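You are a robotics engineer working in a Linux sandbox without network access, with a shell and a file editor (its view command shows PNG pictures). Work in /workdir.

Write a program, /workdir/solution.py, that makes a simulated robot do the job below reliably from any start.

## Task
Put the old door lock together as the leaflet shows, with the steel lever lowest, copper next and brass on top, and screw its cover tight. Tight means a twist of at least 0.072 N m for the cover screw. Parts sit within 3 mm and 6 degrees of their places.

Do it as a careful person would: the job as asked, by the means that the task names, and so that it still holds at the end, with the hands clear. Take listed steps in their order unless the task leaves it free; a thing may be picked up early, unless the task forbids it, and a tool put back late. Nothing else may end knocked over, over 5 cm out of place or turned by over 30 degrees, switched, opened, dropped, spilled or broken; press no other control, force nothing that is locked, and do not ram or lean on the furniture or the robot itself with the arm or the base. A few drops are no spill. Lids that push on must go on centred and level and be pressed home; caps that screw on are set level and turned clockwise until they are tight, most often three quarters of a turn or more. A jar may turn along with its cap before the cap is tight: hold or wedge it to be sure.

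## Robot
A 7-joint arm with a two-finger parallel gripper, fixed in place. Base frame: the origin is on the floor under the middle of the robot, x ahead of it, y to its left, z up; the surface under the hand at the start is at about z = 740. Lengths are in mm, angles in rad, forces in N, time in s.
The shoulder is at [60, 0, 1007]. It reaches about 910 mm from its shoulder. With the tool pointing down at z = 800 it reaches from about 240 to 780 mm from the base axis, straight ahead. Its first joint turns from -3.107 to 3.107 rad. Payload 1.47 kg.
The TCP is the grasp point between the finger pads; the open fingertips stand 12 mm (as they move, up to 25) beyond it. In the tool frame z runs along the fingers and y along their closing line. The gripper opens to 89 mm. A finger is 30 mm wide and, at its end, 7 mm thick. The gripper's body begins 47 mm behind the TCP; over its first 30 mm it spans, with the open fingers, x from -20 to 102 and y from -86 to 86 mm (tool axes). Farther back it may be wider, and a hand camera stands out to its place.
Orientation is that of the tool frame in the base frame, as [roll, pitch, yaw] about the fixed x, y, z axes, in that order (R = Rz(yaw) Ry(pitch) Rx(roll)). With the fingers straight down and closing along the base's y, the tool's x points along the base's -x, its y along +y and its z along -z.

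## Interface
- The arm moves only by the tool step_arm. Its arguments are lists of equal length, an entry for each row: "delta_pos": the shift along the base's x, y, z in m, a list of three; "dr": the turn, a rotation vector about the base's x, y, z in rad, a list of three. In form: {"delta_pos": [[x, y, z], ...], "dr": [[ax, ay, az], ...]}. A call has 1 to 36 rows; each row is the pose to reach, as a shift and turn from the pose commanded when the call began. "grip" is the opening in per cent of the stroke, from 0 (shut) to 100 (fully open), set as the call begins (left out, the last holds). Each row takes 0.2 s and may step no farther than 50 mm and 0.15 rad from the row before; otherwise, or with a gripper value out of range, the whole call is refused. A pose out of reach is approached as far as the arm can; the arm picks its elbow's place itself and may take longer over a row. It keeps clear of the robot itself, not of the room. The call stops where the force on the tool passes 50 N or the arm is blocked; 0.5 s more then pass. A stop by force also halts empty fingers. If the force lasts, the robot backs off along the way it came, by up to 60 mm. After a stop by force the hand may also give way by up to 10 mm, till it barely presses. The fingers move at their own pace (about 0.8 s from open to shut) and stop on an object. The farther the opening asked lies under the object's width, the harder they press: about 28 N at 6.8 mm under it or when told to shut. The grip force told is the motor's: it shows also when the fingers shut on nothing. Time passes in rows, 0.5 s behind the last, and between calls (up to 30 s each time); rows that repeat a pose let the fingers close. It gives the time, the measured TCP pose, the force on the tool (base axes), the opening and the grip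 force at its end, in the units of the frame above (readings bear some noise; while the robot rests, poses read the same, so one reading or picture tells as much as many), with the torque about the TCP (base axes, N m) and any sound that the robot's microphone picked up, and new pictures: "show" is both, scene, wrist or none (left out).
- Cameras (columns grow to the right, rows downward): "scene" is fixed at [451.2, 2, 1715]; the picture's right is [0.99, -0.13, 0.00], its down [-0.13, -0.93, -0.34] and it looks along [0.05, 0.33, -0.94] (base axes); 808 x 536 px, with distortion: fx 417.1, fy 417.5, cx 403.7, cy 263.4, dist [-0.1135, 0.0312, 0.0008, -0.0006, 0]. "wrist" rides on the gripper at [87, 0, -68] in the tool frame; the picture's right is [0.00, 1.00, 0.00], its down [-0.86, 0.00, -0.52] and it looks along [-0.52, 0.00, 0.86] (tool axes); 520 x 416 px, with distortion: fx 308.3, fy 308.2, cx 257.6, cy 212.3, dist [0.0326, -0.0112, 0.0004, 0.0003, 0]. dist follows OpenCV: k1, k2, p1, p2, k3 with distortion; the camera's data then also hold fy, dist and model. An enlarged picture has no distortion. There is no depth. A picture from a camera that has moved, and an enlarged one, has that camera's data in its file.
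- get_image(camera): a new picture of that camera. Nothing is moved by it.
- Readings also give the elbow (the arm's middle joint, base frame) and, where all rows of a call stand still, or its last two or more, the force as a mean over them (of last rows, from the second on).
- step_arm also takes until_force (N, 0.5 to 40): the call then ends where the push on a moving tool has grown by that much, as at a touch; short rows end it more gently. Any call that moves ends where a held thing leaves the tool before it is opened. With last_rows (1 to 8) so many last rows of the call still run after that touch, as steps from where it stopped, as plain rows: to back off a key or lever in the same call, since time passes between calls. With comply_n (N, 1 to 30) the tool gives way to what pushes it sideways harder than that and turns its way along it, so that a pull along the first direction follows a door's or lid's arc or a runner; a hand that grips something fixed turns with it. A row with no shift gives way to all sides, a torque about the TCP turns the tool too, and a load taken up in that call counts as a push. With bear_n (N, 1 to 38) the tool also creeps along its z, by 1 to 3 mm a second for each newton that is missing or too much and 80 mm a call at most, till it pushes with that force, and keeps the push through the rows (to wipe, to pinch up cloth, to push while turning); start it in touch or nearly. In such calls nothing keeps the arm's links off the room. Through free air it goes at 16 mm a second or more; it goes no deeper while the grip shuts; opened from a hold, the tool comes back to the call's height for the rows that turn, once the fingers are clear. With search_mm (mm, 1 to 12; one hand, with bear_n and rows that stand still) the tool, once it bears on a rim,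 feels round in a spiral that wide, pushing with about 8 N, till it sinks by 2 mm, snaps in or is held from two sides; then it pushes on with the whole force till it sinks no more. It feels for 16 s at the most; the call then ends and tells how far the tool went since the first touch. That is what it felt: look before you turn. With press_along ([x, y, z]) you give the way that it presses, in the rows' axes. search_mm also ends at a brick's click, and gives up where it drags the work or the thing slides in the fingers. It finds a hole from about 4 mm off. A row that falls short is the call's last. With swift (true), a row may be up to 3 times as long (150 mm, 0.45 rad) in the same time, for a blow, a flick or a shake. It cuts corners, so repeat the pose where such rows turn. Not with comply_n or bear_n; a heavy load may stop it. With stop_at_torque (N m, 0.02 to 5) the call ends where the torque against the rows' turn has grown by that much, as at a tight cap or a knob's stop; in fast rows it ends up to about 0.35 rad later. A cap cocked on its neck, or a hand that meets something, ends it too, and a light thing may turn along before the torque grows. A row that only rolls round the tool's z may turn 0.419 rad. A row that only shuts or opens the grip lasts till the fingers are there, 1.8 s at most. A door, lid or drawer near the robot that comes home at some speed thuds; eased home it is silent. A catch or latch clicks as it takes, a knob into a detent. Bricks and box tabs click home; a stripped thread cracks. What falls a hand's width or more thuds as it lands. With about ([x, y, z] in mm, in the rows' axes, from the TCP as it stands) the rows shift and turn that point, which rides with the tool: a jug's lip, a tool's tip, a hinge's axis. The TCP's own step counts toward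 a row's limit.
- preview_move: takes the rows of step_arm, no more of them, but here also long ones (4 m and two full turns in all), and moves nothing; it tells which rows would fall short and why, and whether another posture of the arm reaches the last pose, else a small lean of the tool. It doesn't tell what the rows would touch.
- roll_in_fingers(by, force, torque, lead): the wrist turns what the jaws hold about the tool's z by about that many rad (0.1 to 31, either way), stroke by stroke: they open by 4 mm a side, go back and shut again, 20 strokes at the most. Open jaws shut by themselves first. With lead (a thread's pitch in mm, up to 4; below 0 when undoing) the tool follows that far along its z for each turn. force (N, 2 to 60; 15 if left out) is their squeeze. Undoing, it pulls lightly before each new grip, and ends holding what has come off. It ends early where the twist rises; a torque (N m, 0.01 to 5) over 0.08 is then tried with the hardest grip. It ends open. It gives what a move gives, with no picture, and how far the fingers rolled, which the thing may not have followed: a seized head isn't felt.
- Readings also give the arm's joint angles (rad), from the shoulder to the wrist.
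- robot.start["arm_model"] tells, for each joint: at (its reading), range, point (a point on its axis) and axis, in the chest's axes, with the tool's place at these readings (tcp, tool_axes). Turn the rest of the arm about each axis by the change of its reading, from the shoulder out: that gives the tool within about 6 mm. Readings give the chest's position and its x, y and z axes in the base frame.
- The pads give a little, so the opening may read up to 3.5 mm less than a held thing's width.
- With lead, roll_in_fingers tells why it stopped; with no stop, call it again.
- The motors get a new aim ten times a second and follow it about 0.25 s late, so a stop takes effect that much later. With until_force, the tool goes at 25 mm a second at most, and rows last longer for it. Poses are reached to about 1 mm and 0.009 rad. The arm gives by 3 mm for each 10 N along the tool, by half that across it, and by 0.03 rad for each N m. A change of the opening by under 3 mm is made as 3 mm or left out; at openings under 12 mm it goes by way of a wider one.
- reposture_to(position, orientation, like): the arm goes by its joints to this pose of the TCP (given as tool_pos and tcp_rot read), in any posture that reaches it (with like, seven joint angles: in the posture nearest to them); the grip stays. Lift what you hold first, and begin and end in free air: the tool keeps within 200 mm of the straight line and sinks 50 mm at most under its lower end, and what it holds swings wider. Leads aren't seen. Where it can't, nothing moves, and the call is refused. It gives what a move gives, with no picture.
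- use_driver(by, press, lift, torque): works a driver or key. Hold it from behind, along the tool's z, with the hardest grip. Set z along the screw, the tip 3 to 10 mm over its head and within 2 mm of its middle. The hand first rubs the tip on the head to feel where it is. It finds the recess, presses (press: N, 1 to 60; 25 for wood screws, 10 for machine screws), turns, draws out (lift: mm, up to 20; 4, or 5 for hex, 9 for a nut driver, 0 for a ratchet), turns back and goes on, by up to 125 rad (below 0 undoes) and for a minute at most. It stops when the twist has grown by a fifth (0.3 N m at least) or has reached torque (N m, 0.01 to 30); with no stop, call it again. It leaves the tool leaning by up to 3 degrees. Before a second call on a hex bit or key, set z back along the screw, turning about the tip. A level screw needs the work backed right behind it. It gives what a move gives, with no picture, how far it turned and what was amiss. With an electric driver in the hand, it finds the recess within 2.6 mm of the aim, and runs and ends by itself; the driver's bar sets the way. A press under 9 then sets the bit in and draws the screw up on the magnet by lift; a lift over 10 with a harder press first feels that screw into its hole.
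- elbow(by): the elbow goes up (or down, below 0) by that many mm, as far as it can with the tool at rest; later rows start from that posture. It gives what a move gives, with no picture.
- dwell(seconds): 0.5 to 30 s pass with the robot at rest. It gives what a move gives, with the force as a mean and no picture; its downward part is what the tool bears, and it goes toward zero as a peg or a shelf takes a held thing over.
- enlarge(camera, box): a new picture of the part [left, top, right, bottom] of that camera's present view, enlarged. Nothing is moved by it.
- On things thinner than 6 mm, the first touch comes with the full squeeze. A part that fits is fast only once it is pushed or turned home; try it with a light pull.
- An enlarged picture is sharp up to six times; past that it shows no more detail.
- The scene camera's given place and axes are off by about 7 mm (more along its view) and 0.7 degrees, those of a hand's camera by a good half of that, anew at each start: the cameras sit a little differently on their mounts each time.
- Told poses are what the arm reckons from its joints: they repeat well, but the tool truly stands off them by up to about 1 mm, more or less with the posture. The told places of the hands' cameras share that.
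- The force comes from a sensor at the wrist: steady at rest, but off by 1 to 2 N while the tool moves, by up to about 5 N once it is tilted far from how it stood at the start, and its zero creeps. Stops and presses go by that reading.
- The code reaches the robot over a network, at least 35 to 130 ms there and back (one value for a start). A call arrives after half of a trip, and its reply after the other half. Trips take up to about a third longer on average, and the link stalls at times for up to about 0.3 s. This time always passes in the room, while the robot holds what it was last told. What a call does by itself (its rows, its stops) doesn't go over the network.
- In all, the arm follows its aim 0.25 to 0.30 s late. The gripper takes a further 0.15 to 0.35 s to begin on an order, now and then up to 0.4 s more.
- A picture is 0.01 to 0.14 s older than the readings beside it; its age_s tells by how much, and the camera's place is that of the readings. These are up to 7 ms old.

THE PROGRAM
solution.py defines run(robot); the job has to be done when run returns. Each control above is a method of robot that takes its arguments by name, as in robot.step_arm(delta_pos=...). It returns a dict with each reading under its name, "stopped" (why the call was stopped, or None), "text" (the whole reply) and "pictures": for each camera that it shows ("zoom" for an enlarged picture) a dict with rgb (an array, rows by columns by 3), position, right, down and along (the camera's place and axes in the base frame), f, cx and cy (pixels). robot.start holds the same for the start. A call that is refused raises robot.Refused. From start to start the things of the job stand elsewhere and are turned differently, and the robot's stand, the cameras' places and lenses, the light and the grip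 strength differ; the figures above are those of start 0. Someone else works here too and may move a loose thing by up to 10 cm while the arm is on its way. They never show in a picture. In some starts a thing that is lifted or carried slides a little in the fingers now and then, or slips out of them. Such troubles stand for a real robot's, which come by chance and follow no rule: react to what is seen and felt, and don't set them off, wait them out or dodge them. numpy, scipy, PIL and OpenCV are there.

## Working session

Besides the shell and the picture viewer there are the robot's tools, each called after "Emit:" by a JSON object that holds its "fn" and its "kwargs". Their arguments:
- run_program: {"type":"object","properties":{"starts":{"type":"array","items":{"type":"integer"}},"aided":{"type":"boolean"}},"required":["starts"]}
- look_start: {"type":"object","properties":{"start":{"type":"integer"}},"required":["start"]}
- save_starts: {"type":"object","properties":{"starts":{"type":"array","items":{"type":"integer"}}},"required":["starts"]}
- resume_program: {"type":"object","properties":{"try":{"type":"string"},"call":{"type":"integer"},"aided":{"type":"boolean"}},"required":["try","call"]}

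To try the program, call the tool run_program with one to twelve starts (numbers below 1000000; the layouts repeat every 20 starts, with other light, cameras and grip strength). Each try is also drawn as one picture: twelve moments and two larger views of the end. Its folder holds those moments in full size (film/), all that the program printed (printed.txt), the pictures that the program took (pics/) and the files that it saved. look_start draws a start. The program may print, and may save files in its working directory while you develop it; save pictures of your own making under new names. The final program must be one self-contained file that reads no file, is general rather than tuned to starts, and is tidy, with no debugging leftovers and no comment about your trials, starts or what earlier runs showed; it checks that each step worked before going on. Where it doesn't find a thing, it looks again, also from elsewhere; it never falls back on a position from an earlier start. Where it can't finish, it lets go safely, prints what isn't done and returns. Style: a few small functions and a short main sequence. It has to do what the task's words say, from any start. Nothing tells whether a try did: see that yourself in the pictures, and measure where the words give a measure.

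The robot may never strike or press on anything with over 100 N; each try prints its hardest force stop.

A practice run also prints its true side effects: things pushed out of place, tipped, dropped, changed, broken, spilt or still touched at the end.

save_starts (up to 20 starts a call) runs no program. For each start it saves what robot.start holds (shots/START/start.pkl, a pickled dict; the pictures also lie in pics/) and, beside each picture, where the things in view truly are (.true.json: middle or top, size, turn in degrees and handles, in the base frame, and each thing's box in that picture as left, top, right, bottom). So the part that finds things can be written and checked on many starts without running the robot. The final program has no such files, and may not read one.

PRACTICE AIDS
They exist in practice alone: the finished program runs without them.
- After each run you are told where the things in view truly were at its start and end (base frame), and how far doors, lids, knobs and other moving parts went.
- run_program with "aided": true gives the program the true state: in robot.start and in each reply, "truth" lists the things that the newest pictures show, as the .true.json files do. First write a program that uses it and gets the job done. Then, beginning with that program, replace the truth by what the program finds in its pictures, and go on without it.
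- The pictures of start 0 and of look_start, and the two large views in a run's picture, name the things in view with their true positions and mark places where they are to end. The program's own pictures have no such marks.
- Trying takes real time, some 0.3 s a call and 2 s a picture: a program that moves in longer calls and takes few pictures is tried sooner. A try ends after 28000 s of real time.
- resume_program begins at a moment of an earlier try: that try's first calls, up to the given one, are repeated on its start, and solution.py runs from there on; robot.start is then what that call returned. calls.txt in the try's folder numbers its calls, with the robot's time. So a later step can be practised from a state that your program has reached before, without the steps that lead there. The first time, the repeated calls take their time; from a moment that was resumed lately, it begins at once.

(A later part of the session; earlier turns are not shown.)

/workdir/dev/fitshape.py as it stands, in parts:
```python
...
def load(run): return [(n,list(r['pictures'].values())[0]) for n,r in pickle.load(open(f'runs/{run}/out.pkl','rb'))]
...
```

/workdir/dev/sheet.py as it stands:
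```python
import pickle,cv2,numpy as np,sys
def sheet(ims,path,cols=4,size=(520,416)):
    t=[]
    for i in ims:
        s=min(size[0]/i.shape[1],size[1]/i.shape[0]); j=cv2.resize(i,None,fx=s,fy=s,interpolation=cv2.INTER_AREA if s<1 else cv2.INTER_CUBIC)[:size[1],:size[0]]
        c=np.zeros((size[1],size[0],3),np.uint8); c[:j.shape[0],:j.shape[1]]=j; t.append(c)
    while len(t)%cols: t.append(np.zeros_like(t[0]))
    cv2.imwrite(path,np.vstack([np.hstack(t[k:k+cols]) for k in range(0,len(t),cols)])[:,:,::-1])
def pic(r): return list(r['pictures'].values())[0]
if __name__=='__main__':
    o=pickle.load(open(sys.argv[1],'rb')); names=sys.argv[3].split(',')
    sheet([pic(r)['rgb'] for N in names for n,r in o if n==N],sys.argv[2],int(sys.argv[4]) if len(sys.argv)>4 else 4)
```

```bash
cd /workdir; ls pics start0/pics shots/0 shots/0/pics; cat shots/0/pics/000_scene.true.json | head -150; python3 - <<'E'
import pickle
for r in ['002','003','004','005']:
    try:
        o=pickle.load(open(f'runs/{r}_start0/out.pkl','rb')); print(r,[n for n,_ in o])
    except Exception as e: print(r,e)
E
```

```text
pics:
a.png
b.png
c.png
leaf.png
m_scene_0.png
m_scene_12.png
m_scene_16.png
m_scene_4.png
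m_scene_8.png
m_wrist_0.png
m_wrist_10.png
parts.png

shots/0:
pics
start.pkl

shots/0/pics:
000_scene.json
000_scene.png
000_scene.true.json
000_wrist.json
000_wrist.png
000_wrist.true.json

start0/pics:
000_scene.json
000_scene.png
000_wrist.json
000_wrist.png
{"time_s": 0.0, "things": [{"name": "latch bolt", "centre": [450.0, 659.0, 747.0], "size": [84.0, 22.0, 14.0], "yaw": -43.0, "tilt": 0, "foot_top_z": [740.0, 755.0], "box": [355, 149, 385, 169]}, {"name": "dead bolt", "centre": [300.0, 596.0, 748.0], "size": [131.0, 26.0, 15.0], "yaw": -42.0, "tilt": 0, "foot_top_z": [740.0, 755.0], "box": [294, 168, 338, 202]}, {"name": "spindle hub", "centre": [585.0, 406.0, 750.0], "size": [22.0, 39.0, 19.0], "yaw": -23.0, "tilt": 0, "foot_top_z": [740.0, 759.0], "box": [431, 227, 440, 243]}, {"name": "steel lever", "centre": [219.0, 481.0, 755.0], "size": [79.0, 26.0, 3.0], "yaw": -45.0, "tilt": 0, "foot_top_z": [754.0, 757.0], "box": [273, 215, 301, 238]}, {"name": "copper lever", "centre": [258.0, 520.0, 755.0], "size": [79.0, 27.0, 3.0], "yaw": -45.0, "tilt": 0, "foot_top_z": [754.0, 757.0], "box": [287, 200, 315, 221]}, {"name": "brass lever", "centre": [179.0, 441.0, 755.0], "size": [79.0, 28.0, 3.0], "yaw": -45.0, "tilt": 0, "foot_top_z": [754.0, 757.0], "box": [257, 232, 285, 255]}, {"name": "lock cover", "centre": [526.0, 131.0, 748.0], "size": [150.0, 116.0, 16.0], "yaw": -48.0, "tilt": 0, "foot_top_z": [740.0, 756.0], "box": [389, 309, 471, 390]}, {"name": "knob rose", "centre": [656.0, 323.0, 744.0], "size": [46.0, 46.0, 9.0], "yaw": -17.0, "tilt": 0, "foot_top_z": [740.0, 749.0], "box": [460, 253, 478, 272]}, {"name": "door knob", "centre": [668.0, 194.0, 781.0], "size": [50.0, 50.0, 74.0], "yaw": -45.0, "tilt": 0, "foot_top_z": [744.0, 818.0], "box": [479, 295, 502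, 317]}, {"name": "door key", "centre": [612.0, 251.0, 777.0], "size": [28.0, 6.0, 67.0], "yaw": -45.0, "tilt": 0, "foot_top_z": [744.0, 811.0], "box": [454, 282, 466, 292]}, {"name": "cover screw", "centre": [566.0, 297.0, 766.0], "size": [9.0, 9.0, 20.0], "yaw": -45.0, "tilt": 0, "foot_top_z": [756.0, 776.0]}, {"name": "cross screwdriver", "centre": [319.0, 300.0, 755.0], "size": [204.0, 34.0, 31.0], "yaw": 136.0, "tilt": 0, "foot_top_z": [740.0, 771.0], "handles": [[360.0, 261.0, 755.0]], "box": [301, 268, 369, 319]}]}002 ['leaf', 'leaflet', 'leafletz', 'leafletz', 'leafletz', 'leafletz', 'leafletz', 'leafletz', 'leafletz', 'leafletz']
003 ['leaf', 'leaf00', 'leaf10', 'leaf20', 'leaf30', 'leaf01', 'leaf11', 'leaf21', 'leaf31', 'case_w', 'case', 'levers_w', 'levers', 'dead_w', 'dead', 'latch_w', 'latch', 'hub_w', 'hub', 'rose_w', 'rose', 'rack_w', 'rack', 'cover_w', 'cover', 'driver_w', 'driver']
004 ['dead_w', 'dead', 'levers_w', 'levers', 'case_w', 'case', 'case_d', 'case_d', 'case_d', 'case_d', 'hand', 'cover_w', 'cover', 'screw_w', 'screw', 'key_w', 'key', 'knob_w', 'knob', 'knob_w', 'knob', 'key_w', 'key', 'screw_w', 'screw', 'rose_w', 'rose', 'hub_w', 'hub', 'cover_w', 'cover', 'case_w', 'case', 'case_d', 'case_d', 'case_d', 'case_d', 'hand', 'levers_w', 'levers', 'dead_w', 'dead', 'latch_w', 'latch', 'dead_w', 'dead', 'levers_w', 'levers', 'case_w', 'case', 'case_d', 'case_d', 'case_d', 'case_d', 'hand', 'cover_w', 'cover', 'screw_w', 'screw', 'key_w', 'key', 'knob_w', 'knob', 'knob_w', 'knob', 'key_w', 'key', 'screw_w', 'screw', 'rose_w', 'rose', 'hub_w', 'hub', 'cover_w', 'cover', 'case_w', 'case', 'case_d', 'case_d', 'case_d', 'case_d', 'hand', 'levers_w', 'levers', 'dead_w', 'dead', 'latch_w', 'latch']
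005 ['dead', 'latch', 'hub', 'rose', 'knob', 'key', 'screw', 'cover', 'levers', 'finger', 'finger', 'finger', 'finger', 'finger', 'finger', 'finger', 'finger', 'full', 'full']
```

View /workdir/start0/pics/000_wrist.png

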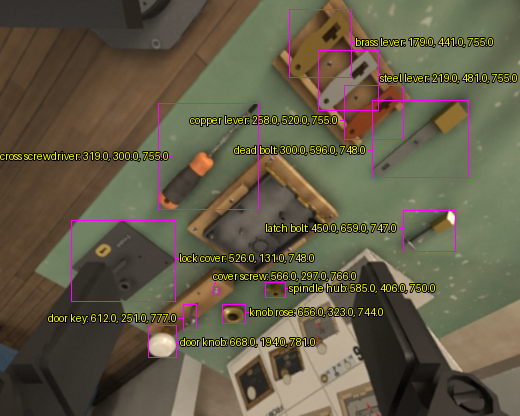

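View /workdir/start0/pics/000_scene.png

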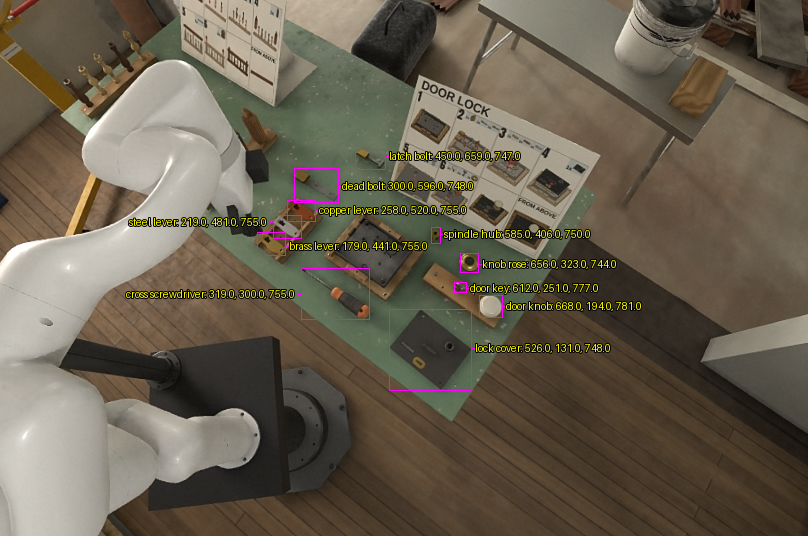

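```bash
cd /workdir; python3 dev/sheet.py runs/003_start0/out.pkl pics/a.png leaf00,leaf10,leaf20,leaf30,leaf01,leaf11,leaf21,leaf31 4; python3 -c "
import cv2; print(cv2.imread('pics/leaf.png').shape, cv2.imread('pics/parts.png').shape)"
```

```text
(832, 2080, 3) (1248, 1560, 3)
```

View /workdir/pics/a.png

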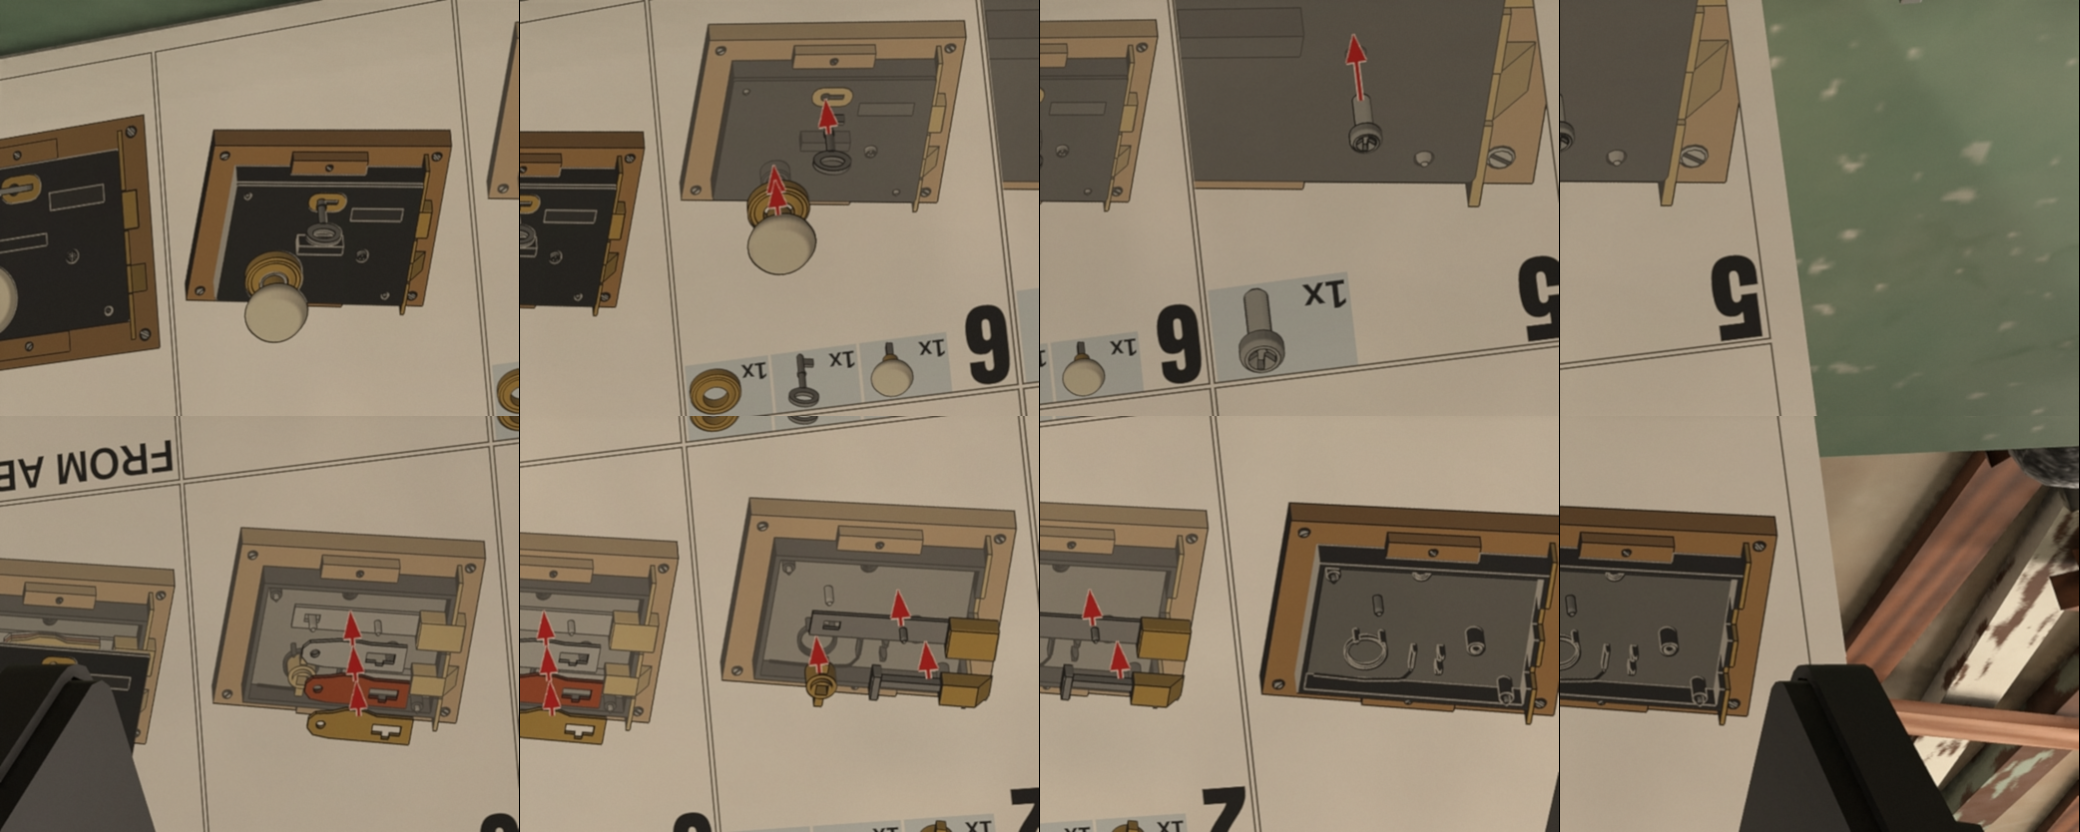

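```bash
cd /workdir; python3 - <<'E'
import pickle,cv2,numpy as np,sys
sys.path.insert(0,'dev')
from sheet import *
o=pickle.load(open('runs/003_start0/out.pkl','rb'))
d=dict(o)
a=pic(d['leaf00'])['rgb'][::-1,::-1]
b=pic(d['leaf11'])['rgb'][::-1,::-1]
c=pic(d['leaf21'])['rgb'][::-1,::-1]
o2=pickle.load(open('runs/002_start0/out.pkl','rb'))
A=cv2.resize(np.clip(a[60:310,340:520]*1.8,0,255).astype(np.uint8),None,fx=4,fy=4,interpolation=cv2.INTER_CUBIC)
B=cv2.resize(np.clip(b[90:340,0:330]*1.5,0,255).astype(np.uint8),None,fx=4,fy=4,interpolation=cv2.INTER_CUBIC)
cv2.imwrite('pics/a.png',np.hstack([A,B])[:,:,::-1])
E
```

```text
(no output)
```

View /workdir/pics/a.png

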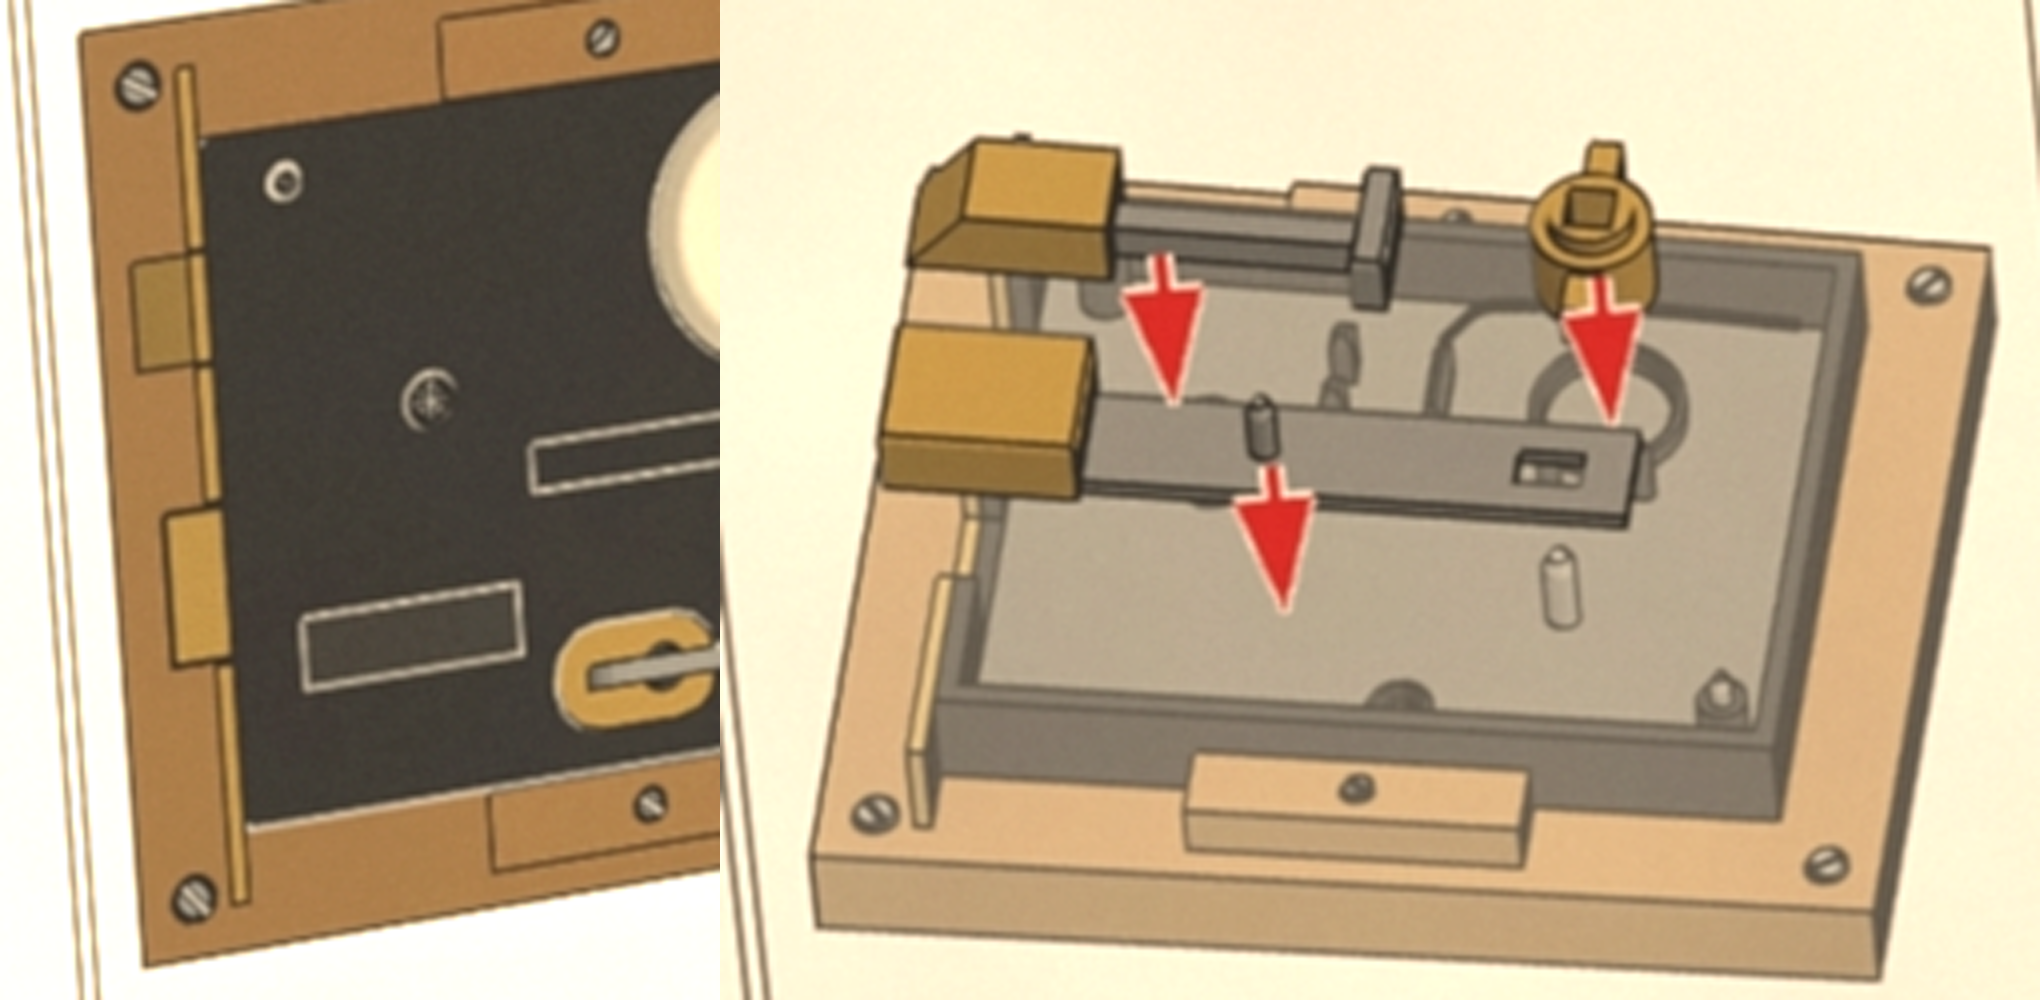

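```bash
cd /workdir; python3 - <<'E'
import pickle,json,numpy as np
np.set_printoptions(precision=2,suppress=True,linewidth=200)
for s in range(20):
    d=pickle.load(open(f'shots/{s}/start.pkl','rb'))
    print(s,d['tool_pos'],d['tcp_rot'],d['joint angles'])
print(d.keys()); print(d['arm_model'])
E
head -30 truths.txt
```

```text
0 [244.9, 362.7, 1100.1] [-3.142, 0.0, 3.142] [1.1, -0.236, 0.0, 1.906, 0.0, 1.471, -2.042]
1 [297.4, 424.6, 1035.8] [-3.141, -0.001, 3.141] [0.998, 0.024, 0.063, 1.815, -0.002, 1.302, -2.079]
2 [186.2, 372.7, 1003.2] [-3.14, 0.0, 3.14] [1.26, -0.276, -0.012, 2.22, -0.005, 1.199, -1.892]
3 [156.7, 376.8, 1004.9] [3.142, 0.0, 3.141] [1.332, -0.293, -0.01, 2.232, -0.002, 1.203, -1.82]
4 [453.9, 90.7, 1014.0] [3.14, 0.0, 3.14] [1.644, -0.73, -1.089, 2.117, -0.637, 1.445, -2.365]
5 [390.6, 207.2, 1081.2] [-3.141, 0.0, -3.142] [1.014, -0.326, -0.377, 2.018, -0.12, 1.429, -2.47]
6 [382.4, 261.2, 1101.1] [3.14, 0.0, 3.138] [0.737, -0.211, -0.049, 1.88, -0.009, 1.471, -2.449]
7 [434.9, 229.8, 1010.9] [-3.142, 0.0, 3.138] [0.644, -0.126, -0.089, 2.051, -0.012, 1.216, -2.58]
8 [459.5, 60.3, 1056.0] [3.136, 0.0, 3.142] [1.581, -0.723, -1.038, 2.011, -0.602, 1.552, -2.454]
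9 [456.5, -76.5, 1037.3] [-3.142, 0.0, 3.139] [-1.696, -0.822, 1.07, 2.049, 0.698, 1.573, 2.339]
10 [400.5, 68.3, 1080.6] [-3.141, 0.0, 3.14] [1.459, -0.81, -0.819, 2.1, -0.559, 1.651, -2.367]
11 [383.2, 371.9, 1076.6] [3.142, 0.0, 3.14] [0.85, 0.049, 0.007, 1.67, 0.0, 1.422, -2.285]
12 [386.7, -65.0, 1100.9] [-3.14, 0.002, -3.14] [-1.534, -0.897, 0.784, 2.065, 0.597, 1.761, 2.292]
13 [231.9, 353.8, 1061.2] [-3.14, 0.0, 3.142] [1.082, -0.29, 0.033, 2.068, 0.009, 1.365, -2.03]
14 [416.5, 201.8, 1056.8] [3.141, 0.0, -3.142] [1.138, -0.281, -0.541, 2.028, -0.147, 1.358, -2.496]
15 [151.1, 374.4, 1069.9] [-3.14, -0.002, 3.138] [1.34, -0.316, -0.007, 2.066, 0.0, 1.393, -1.806]
16 [399.7, 349.4, 1028.8] [3.141, 0.0, -3.141] [0.799, 0.03, 0.002, 1.829, 0.0, 1.283, -2.342]
17 [389.3, -42.6, 1096.2] [3.142, 0.0, 3.14] [-1.445, -0.89, 0.782, 2.082, 0.59, 1.745, 2.37]
18 [250.4, 431.0, 998.0] [-3.141, 0.0, -3.14] [1.122, -0.014, 0.031, 1.967, 0.0, 1.189, -1.988]
19 [137.2, 414.3, 1099.6] [-3.14, 0.0, -3.14] [1.381, -0.187, 0.005, 1.861, 0.0, 1.47, -1.756]
dict_keys(['stopped', 'text', 'time', 'tool_pos', 'tcp_rot', 'force', 'moment', 'width', 'grasp_force', 'joint angles', 'elbow', 'chest position', 'chest axes', 'pictures', 'arm_model'])
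{'at': [1.38143, -0.18623, 0.00541, 1.86, 0.00035, 1.47027, -1.75667], 'range': [[-3.05433, 3.05433], [-2.02458, 2.05949], [-3.05433, 3.05433], [-0.05236, 3.15905], [-3.05433, 3.05433], [-1.65806, 3.10669], [-3.05433, 3.05433]], 'point': [[60.0, 0.0, 0.0], [60.0, 0.0, 0.0], [49.8, -53.3, 287.9], [59.2, -2.6, 297.7], [123.0, 340.2, 339.5], [123.0, 340.2, 339.5], [136.9, 414.7, 242.3]], 'axis': [[0.0, 0.0, 1.0], [-0.9821, 0.1883, 0.0], [-0.0349, -0.1819, 0.9827], [-0.9831, 0.183, -0.001], [0.1821, 0.9779, -0.1028], [-0.9831, 0.183, -0.0007], [0.0003, -0.0026, -1.0]], 'slides': [False, False, False, False, False, False, False], 'tcp': [137.0, 414.3, 92.5], 'tool_axes': [[-1.0, -0.0018, -0.0002], [-0.0018, 1.0, -0.0026], [0.0003, -0.0026, -1.0]]}
== 0 [244.9, 362.7, 1100.1] [-3.142, 0.0, 3.142] [1.1, -0.236, 0.0, 1.906, 0.0, 1.471, -2.042] [-0.1, 0.0, 1006.8] [ 451.2    2.  1715. ] [ 0.0451  0.3322 -0.9421]
    latch bolt [450.0, 659.0, 747.0] [84.0, 22.0, 14.0] -43.0 [740.0, 755.0] 
    dead bolt [300.0, 596.0, 748.0] [131.0, 26.0, 15.0] -42.0 [740.0, 755.0] 
    spindle hub [585.0, 406.0, 750.0] [22.0, 39.0, 19.0] -23.0 [740.0, 759.0] 
    steel lever [219.0, 481.0, 755.0] [79.0, 26.0, 3.0] -45.0 [754.0, 757.0] 
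    copper lever [258.0, 520.0, 755.0] [79.0, 27.0, 3.0] -45.0 [754.0, 757.0] 
    brass lever [179.0, 441.0, 755.0] [79.0, 28.0, 3.0] -45.0 [754.0, 757.0] 
    lock cover [526.0, 131.0, 748.0] [150.0, 116.0, 16.0] -48.0 [740.0, 756.0] 
    knob rose [656.0, 323.0, 744.0] [46.0, 46.0, 9.0] -17.0 [740.0, 749.0] 
    door knob [668.0, 194.0, 781.0] [50.0, 50.0, 74.0] -45.0 [744.0, 818.0] 
    door key [612.0, 251.0, 777.0] [28.0, 6.0, 67.0] -45.0 [744.0, 811.0] 
    cover screw [566.0, 297.0, 766.0] [9.0, 9.0, 20.0] -45.0 [756.0, 776.0] 
    cross screwdriver [319.0, 300.0, 755.0] [204.0, 34.0, 31.0] 136.0 [740.0, 771.0] [[360.0, 261.0, 755.0]]
== 1 [297.4, 424.6, 1035.8] [-3.141, -0.001, 3.141] [0.998, 0.024, 0.063, 1.815, -0.002, 1.302, -2.079] [0.1, 0.0, 1007.1] [ 320.7 -249.5 1567.9] [ 0.1196  0.6077 -0.7851]
    latch bolt [347.0, 672.0, 747.0] [84.0, 22.0, 14.0] -23.0 [740.0, 755.0] 
    dead bolt [318.0, 572.0, 748.0] [131.0, 26.0, 15.0] -33.0 [740.0, 755.0] 
    spindle hub [612.0, 363.0, 750.0] [22.0, 39.0, 19.0] -59.0 [740.0, 759.0] 
    steel lever [219.0, 481.0, 755.0] [79.0, 26.0, 3.0] -45.0 [754.0, 757.0] 
    copper lever [258.0, 520.0, 755.0] [79.0, 27.0, 3.0] -45.0 [754.0, 757.0] 
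    brass lever [179.0, 441.0, 755.0] [79.0, 28.0, 3.0] -45.0 [754.0, 757.0] 
    lock cover [541.0, 119.0, 748.0] [150.0, 116.0, 16.0] -25.0 [740.0, 756.0] 
    knob rose [732.0, 298.0, 744.0] [46.0, 46.0, 9.0] -35.0 [740.0, 749.0] 
    door knob [668.0, 194.0, 781.0] [50.0, 50.0, 74.0] -45.0 [744.0, 818.0] 
    door key [612.0, 251.0, 777.0] [28.0, 6.0, 67.0] -45.0 [744.0, 811.0] 
    cover screw [566.0, 297.0, 766.0] [9.0, 9.0, 20.0] -45.0 [756.0, 776.0] 
    cross screwdriver [310.0, 267.0, 755.0] [204.0, 34.0, 31.0] 134.0 [740.0, 771.0] [[350.0, 227.0, 755.0]]
    end post [159.0, 760.0, 820.0] [28.0, 28.0, 147.0] -45.0 [747.0, 894.0] 
    acorn finial [21.0, 622.0, 778.0] [26.0, 26.0, 36.0] -45.0 [760.0, 796.0] 
== 2 [186.2, 372.7, 1003.2] [-3.14, 0.0, 3.14] [1.26, -0.276, -0.012, 2.22, -0.005, 1.199, -1.892] [-0.2, -0.0, 1007.1] [ 362.2   31.4 1717.1] [ 0.1097  0.2967 -0.9487]
    latch bolt [368.0, 650.0, 747.0] [84.0, 22.0, 14.0] -42.0 [740.0, 755.0] 
```

View /workdir/pics/m_wrist_0.png

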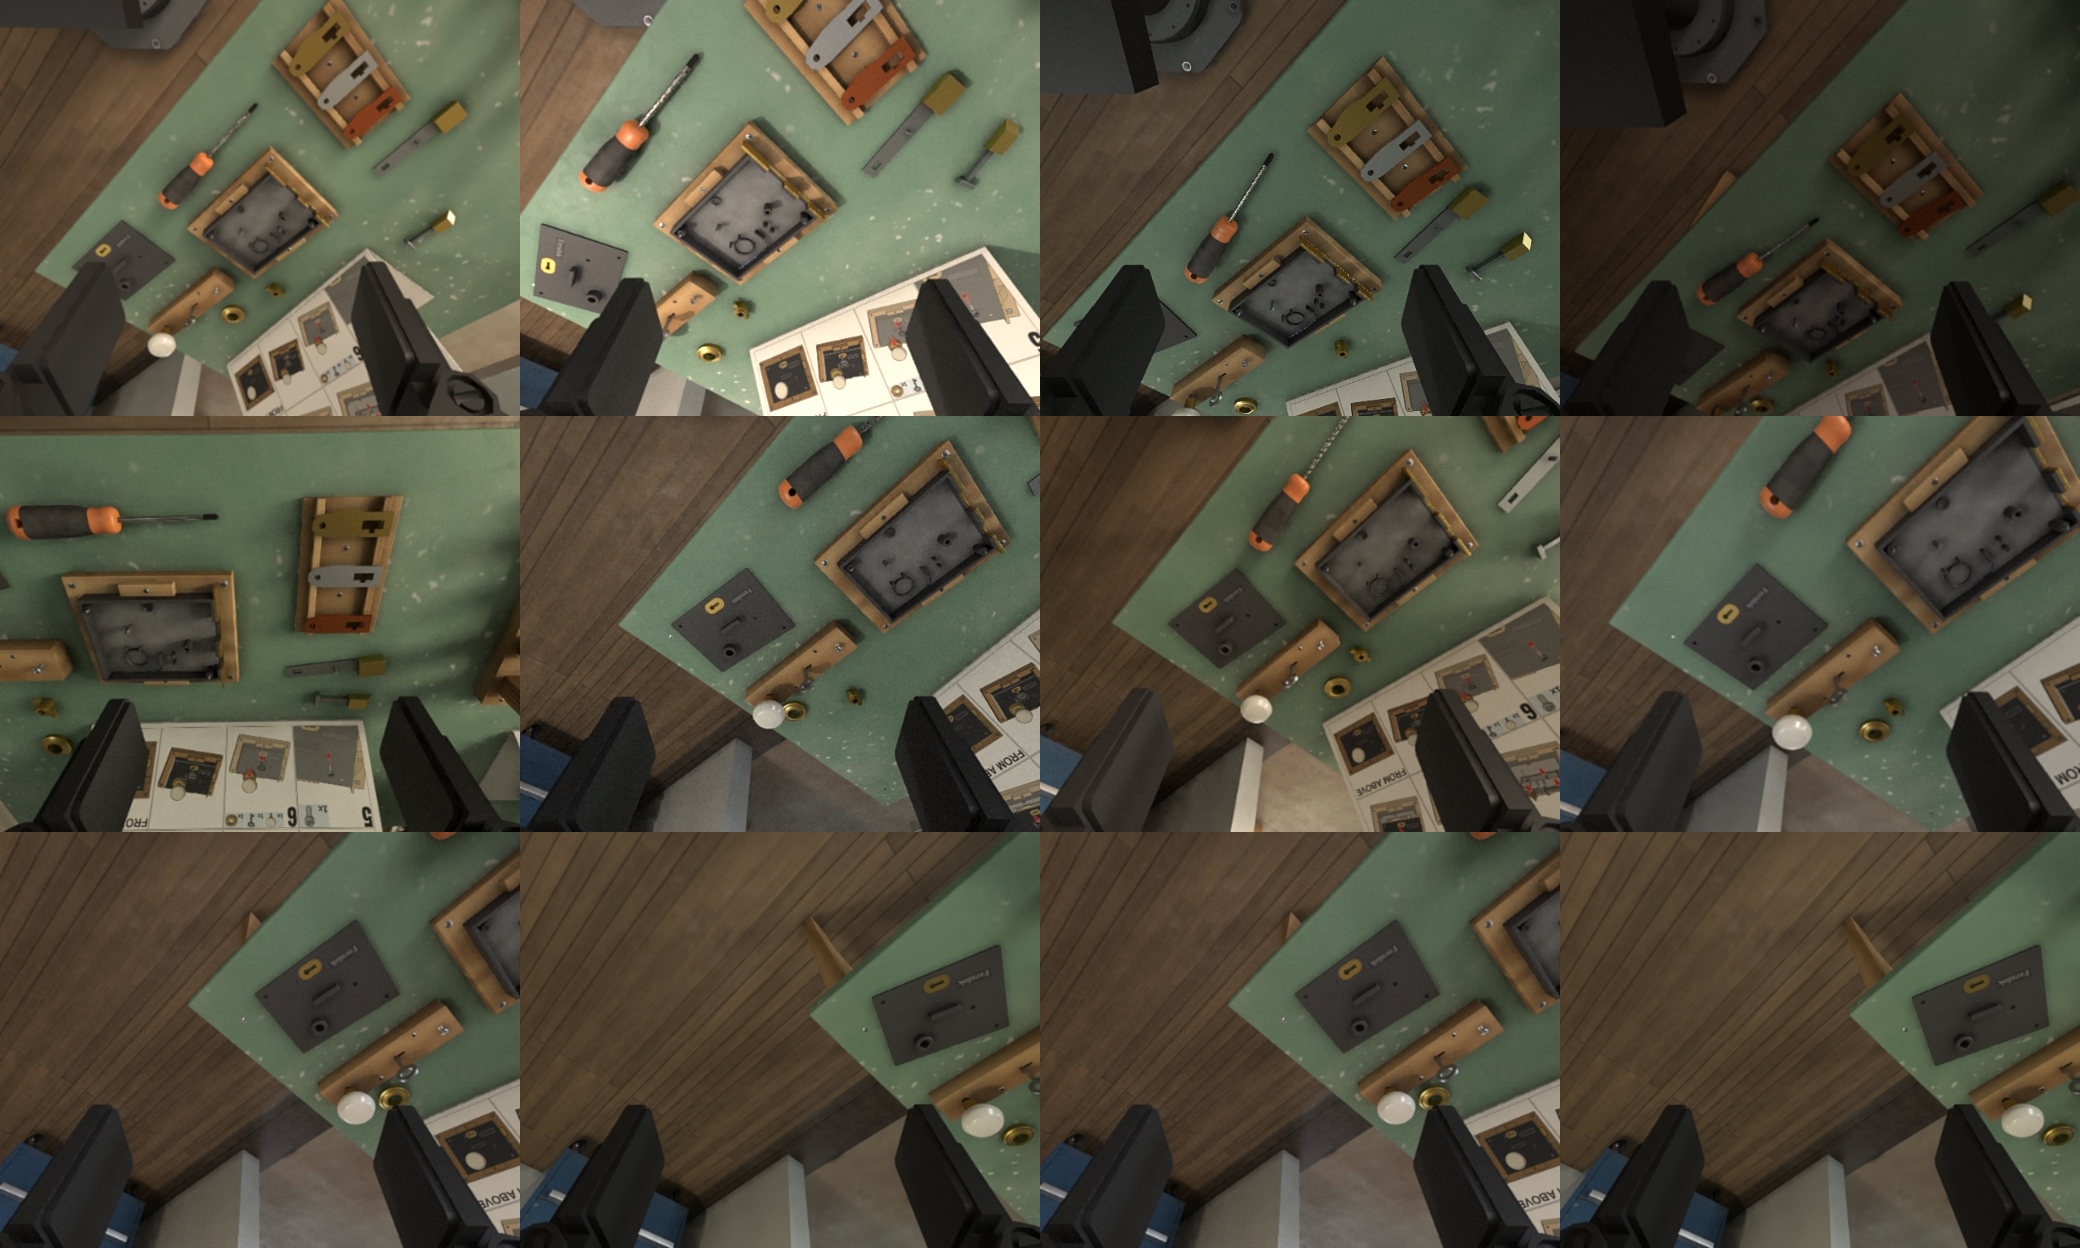

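```bash
cd /workdir; python3 - <<'E'
import pickle,numpy as np
o=pickle.load(open('runs/004_start0/out.pkl','rb'))
for n,r in o[4:8]:
    for k,p in r['pictures'].items(): print(n,k,{a:(b if a!='rgb' else b.shape) for a,b in p.items()})
print(o[4][1]['text']); print(o[5][1]['text']); print([k for k in o[4][1]])
E
cat runs/005_start0/printed.txt | tail -60; ls runs/005_start0; cat runs/005_start0/calls.txt | head
```

```text
case_w wrist {'position': array([ 321.6,  520.5, 1008.8]), 'right': array([ 0.7061,  0.7081, -0.0032]), 'down': array([ 0.6078, -0.6038,  0.5158]), 'along': array([ 0.3633, -0.3662, -0.8567]), 'f': 308.3, 'cx': 257.6, 'cy': 212.3, 'fy': 308.2, 'dist': array([ 0.0326, -0.0112,  0.0004,  0.0003,  0.    ]), 'model': 'radial', 'age_s': 0.035, 'rgb': (416, 520, 3)}
case zoom {'position': array([ 321.7,  520.2, 1008.4]), 'right': array([ 0.7067,  0.7075, -0.0033]), 'down': array([ 0.6069, -0.6039,  0.5167]), 'along': array([ 0.3635, -0.3672, -0.8561]), 'f': 634.4, 'cx': 261.2, 'cy': 208.2, 'age_s': 0.015, 'rgb': (417, 520, 3)}
case_d zoom {'position': array([ 321.9,  520.2, 1008.5]), 'right': array([ 0.7071,  0.7071, -0.0028]), 'down': array([ 0.6062, -0.6043,  0.5171]), 'along': array([ 0.3639, -0.3674, -0.8559]), 'f': 1275.9, 'cx': 120.1, 'cy': 368.8, 'age_s': 0.038, 'rgb': (417, 520, 3)}
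case_d zoom {'position': array([ 321.8,  520.2, 1008.5]), 'right': array([ 0.7072,  0.707 , -0.0026]), 'down': array([ 0.606 , -0.6043,  0.5174]), 'along': array([ 0.3642, -0.3675, -0.8557]), 'f': 1274.1, 'cx': 377.6, 'cy': 368.6, 'age_s': 0.028, 'rgb': (417, 520, 3)}
time: 7.8
tool_pos: [383.0, 458.3, 940.3]
tcp_rot: [-3.138, -0.004, 2.358]
force: [-0.5, 0.1, -0.4]
moment: [0.0, -0.09, 0.0]
width: 88.8
grasp_force: 0.0
joint angles: [1.129, 0.332, -0.201, 1.698, 0.077, 1.122, -1.452]
elbow: [131.0, 126.1, 1267.0]
joints allow a turn about the tool's z of: [5.061, -1.745]
chest position: [-0.1, 0.1, 1006.8]
chest axes: [[1.0, 0.0, 0.0], [0.0, 1.0, -0.0001], [0.0, 0.0001, 1.0]]
2.06 times; it has an f, cx and cy of its own
['stopped', 'text', 'time', 'tool_pos', 'tcp_rot', 'force', 'moment', 'width', 'grasp_force', 'joint angles', 'elbow', "joints allow a turn about the tool's z of", 'chest position', 'chest axes', 'pictures']
[219, 481, 755] -20 -28 [1.257, 0.494, 0.515, 1.716, -0.672, 1.335, -0.766] [-0.  -0.4 -0.1]
100 88.8 stopped in row 9: the force on the tool changed by as much as was asked; the commanded pose now lies on the row's line, as far along as the tool got [445.4, 530.9, 769.9] [0.8, -0.3, 0.7] [445.4, 530.9, 769.9] [0.6, -0.2, 0.4]
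time: 44.1
tool_pos: [445.4, 530.9, 769.9]
tcp_rot: [-3.14, 0.0, 2.358]
force: [0.8, -0.3, 0.7]
moment: [0.0, 0.14, 0.01]
width: 88.8
grasp_force: 0.1
joint angles: [0.707, 0.904, 0.344, 1.321, -0.328, 0.974, -1.244]
elbow: [246.9, 183.0, 1148.8]
joints allow a turn about the tool's z of: [4.887, -2.094]
chest position: [-0.1, 0.0, 1006.8]
chest axes: [[1.0, 0.0, 0.0], [0.0, 1.0, 0.0], [0.0, 0.0, 1.0]]
stopped in row 9: the force on the tool changed by as much as was asked; the commanded pose now lies on the row's line, as far along as the tool got
   [-0.9 -0.5 -1.1]
80 70.8 stopped in row 6: the force on the tool changed by as much as was asked; the commanded pose now lies on the row's line, as far along as the tool got [446.2, 530.6, 768.3] [1.0, 0.8, 0.8] [445.5, 529.7, 768.5] [1.8, 0.7, 0.3]
   [-0.6 -0.3 -0.9]
60 52.8 stopped in row 8: the force on the tool changed by as much as was asked; the commanded pose now lies on the row's line, as far along as the tool got [445.4, 531.2, 762.4] [0.0, -0.9, 0.7] [445.4, 530.4, 762.1] [0.3, -0.5, 0.2]
   [-0.2  0.2 -1. ]
45 40.1 stopped in row 7: the force on the tool changed by as much as was asked; the commanded pose now lies on the row's line, as far along as the tool got [445.2, 530.6, 764.0] [0.1, -0.5, 0.8] [445.2, 530.7, 764.1] [0.1, -0.6, 0.5]
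   [-0.3 -0.8 -1.7]
30 26.9 stopped in row 7: the force on the tool changed by as much as was asked; the commanded pose now lies on the row's line, as far along as the tool got [445.4, 530.4, 764.8] [0.0, -0.5, 0.8] [445.4, 530.5, 764.8] [0.0, -0.3, 0.2]
   [-0.2 -0.  -0.7]
20 18.0 stopped in row 7: the force on the tool changed by as much as was asked; the commanded pose now lies on the row's line, as far along as the tool got [445.1, 529.7, 764.9] [0.4, -0.4, 0.4] [445.1, 529.7, 764.9] [0.3, -0.5, 0.2]
   [ 0.6 -0.  -0.3]
10 7.9 stopped in row 7: the force on the tool changed by as much as was asked; the commanded pose now lies on the row's line, as far along as the tool got [446.1, 530.3, 764.9] [0.3, 0.3, 0.3] [446.0, 530.3, 764.9] [0.2, 0.1, 0.1]
   [ 0.4  0.5 -0.3]
0 0.0 stopped in row 7: the force on the tool changed by as much as was asked; the commanded pose now lies on the row's line, as far along as the tool got [445.3, 531.0, 764.1] [0.0, -0.2, 0.5] [445.3, 531.1, 764.1] [0.1, -0.1, 0.1]
   [ 0.4 -0.3 -0.2]
(0, 0, 0) [ 0.3 -0.3 -0.4] [ 0.2 -0.3 -0.4] [ 0.2 -0.3 -0.4] [3.14, -0.002, 2.353] [0.5, 0.0, -0.2] [0.0, 0.08, 0.01]
(0.2, 0, 0) [ 0.1 -0.3 -0.4] [ 0.1 -0.3 -0.4] [ 0.  -0.3 -0.4] [3.14, -0.002, 2.353] [0.5, -0.1, -0.2] [0.01, 0.08, 0.01]
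(0.2, 0, 0) [-0.2 -0.3 -0.4] [-0.1 -0.3 -0.4] [-0.1 -0.3 -0.4] [3.14, -0.002, 2.353] [0.5, -0.1, -0.2] [0.02, 0.07, 0.02]
(0.2, 0, 0) [-0.3 -0.3 -0.4] [-0.3 -0.3 -0.4] [-0.3 -0.3 -0.4] [3.14, -0.002, 2.353] [0.5, 0.0, -0.3] [0.0, 0.07, 0.02]
(0.5, 0, 0) [ 0.5 -0.4 -0.1] [ 0.3 -0.4 -0.2] [ 0.4 -0.4 -0.2] [3.14, -0.002, 2.353] [0.3, -0.2, 0.1] [0.03, 0.04, 0.01]
(-0.5, 0, 0) [-0.4 -0.2 -0.4] [-0.4 -0.2 -0.2] [-0.3 -0.2 -0.2] [3.14, -0.002, 2.353] [0.2, -0.2, -0.1] [0.03, 0.04, 0.01]
(-0.5, 0, 0) [ 0.1 -0.2 -0.2] [ 0.2 -0.2 -0.2] [ 0.1 -0.2 -0.2] [3.14, -0.002, 2.353] [0.3, -0.1, -0.1] [0.02, 0.05, 0.01]
(0, 1, 0) [ 0.3 -0.1 -0.3] [ 0.3 -0.2 -0.4] [ 0.3 -0.2 -0.4] [3.14, -0.002, 2.353] [0.0, -0.2, -0.4] [0.04, 0.0, 0.01]
(0, -1, 0) [ 0.3 -0.5 -0.5] [ 0.2 -0.4 -0.4] [ 0.2 -0.4 -0.4] [3.14, -0.002, 2.353] [0.0, -0.3, -0.3] [0.05, 0.01, 0.01]
(0, 0, 10) [ 0.3 -0.4 -0.3] [ 0.2 -0.5 -0.6] [ 0.2 -0.5 -0.6] [3.14, -0.002, 2.353] [0.5, -0.2, -0.3] [0.04, 0.08, 0.01]
(0, 0, -10) [ 0.2 -0.5  0. ] [ 0.2 -0.7 -0.3] [ 0.1 -0.7 -0.3] [3.14, -0.002, 2.353] [0.5, -0.5, -0.3] [0.08, 0.09, 0.02]
(20, 0, 0) [ 0.1 -0.7  0.1] [ 0.  -0.7  0.2] [ 0.  -0.7  0.2] [3.14, -0.002, 2.353] [0.1, -0.1, 0.3] [0.02, 0.02, 0.01]
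(-20, 0, 0) [ 0.1 -1.  -0.4] [-0.1 -0.6 -0.1] [-0.1 -0.6 -0.1] [3.14, -0.002, 2.353] [0.0, -0.3, 0.4] [0.05, 0.01, 0.01]
time: 152.5
tool_pos: [445.5, 529.7, 779.9]
tcp_rot: [3.14, -0.002, 2.353]
force: [0.0, -0.3, 0.4]
mean force: [0.02, -0.27, 0.39]
moment: [0.05, 0.01, 0.01]
width: 0.0
grasp_force: 22.6
joint angles: [0.695, 0.885, 0.36, 1.33, -0.332, 0.983, -1.237]
elbow: [246.0, 179.0, 1154.9]
chest position: [-0.1, 0.0, 1006.8]
chest axes: [[1.0, 0.0, 0.0], [0.0, 1.0, 0.0], [0.0, 0.0, 1.0]]
{'stopped': None, 'text': 'would fall short: row 1 (row 1: the arm is stretched; short by 355.0 mm and 0.0 rad; no clear posture reaches the last pose from here)', 'would fall short': 'row 1 (row 1: the arm is stretched; short by 355.0 mm and 0.0 rad; no clear posture reaches the last pose from here)', 'pictures': {}}
{'stopped': None, 'text': 'every row is in reach', 'every row is in reach': '', 'pictures': {}}
{'stopped': None, 'text': 'every row is in reach', 'every row is in reach': '', 'pictures': {}}
1.02 times; it has an f, cx and cy of its own
1.02 times; it has an f, cx and cy of its own
calls.txt
film
film.png
out.pkl
pics
printed.txt
solution.py
1 2.4 s step_arm
2 4.6 s step_arm
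3 6.2 s dwell
4 6.3 s enlarge
5 8.0 s step_arm
6 9.6 s dwell
7 9.7 s enlarge
8 12.5 s step_arm
9 14.1 s dwell
10 14.2 s enlarge
```

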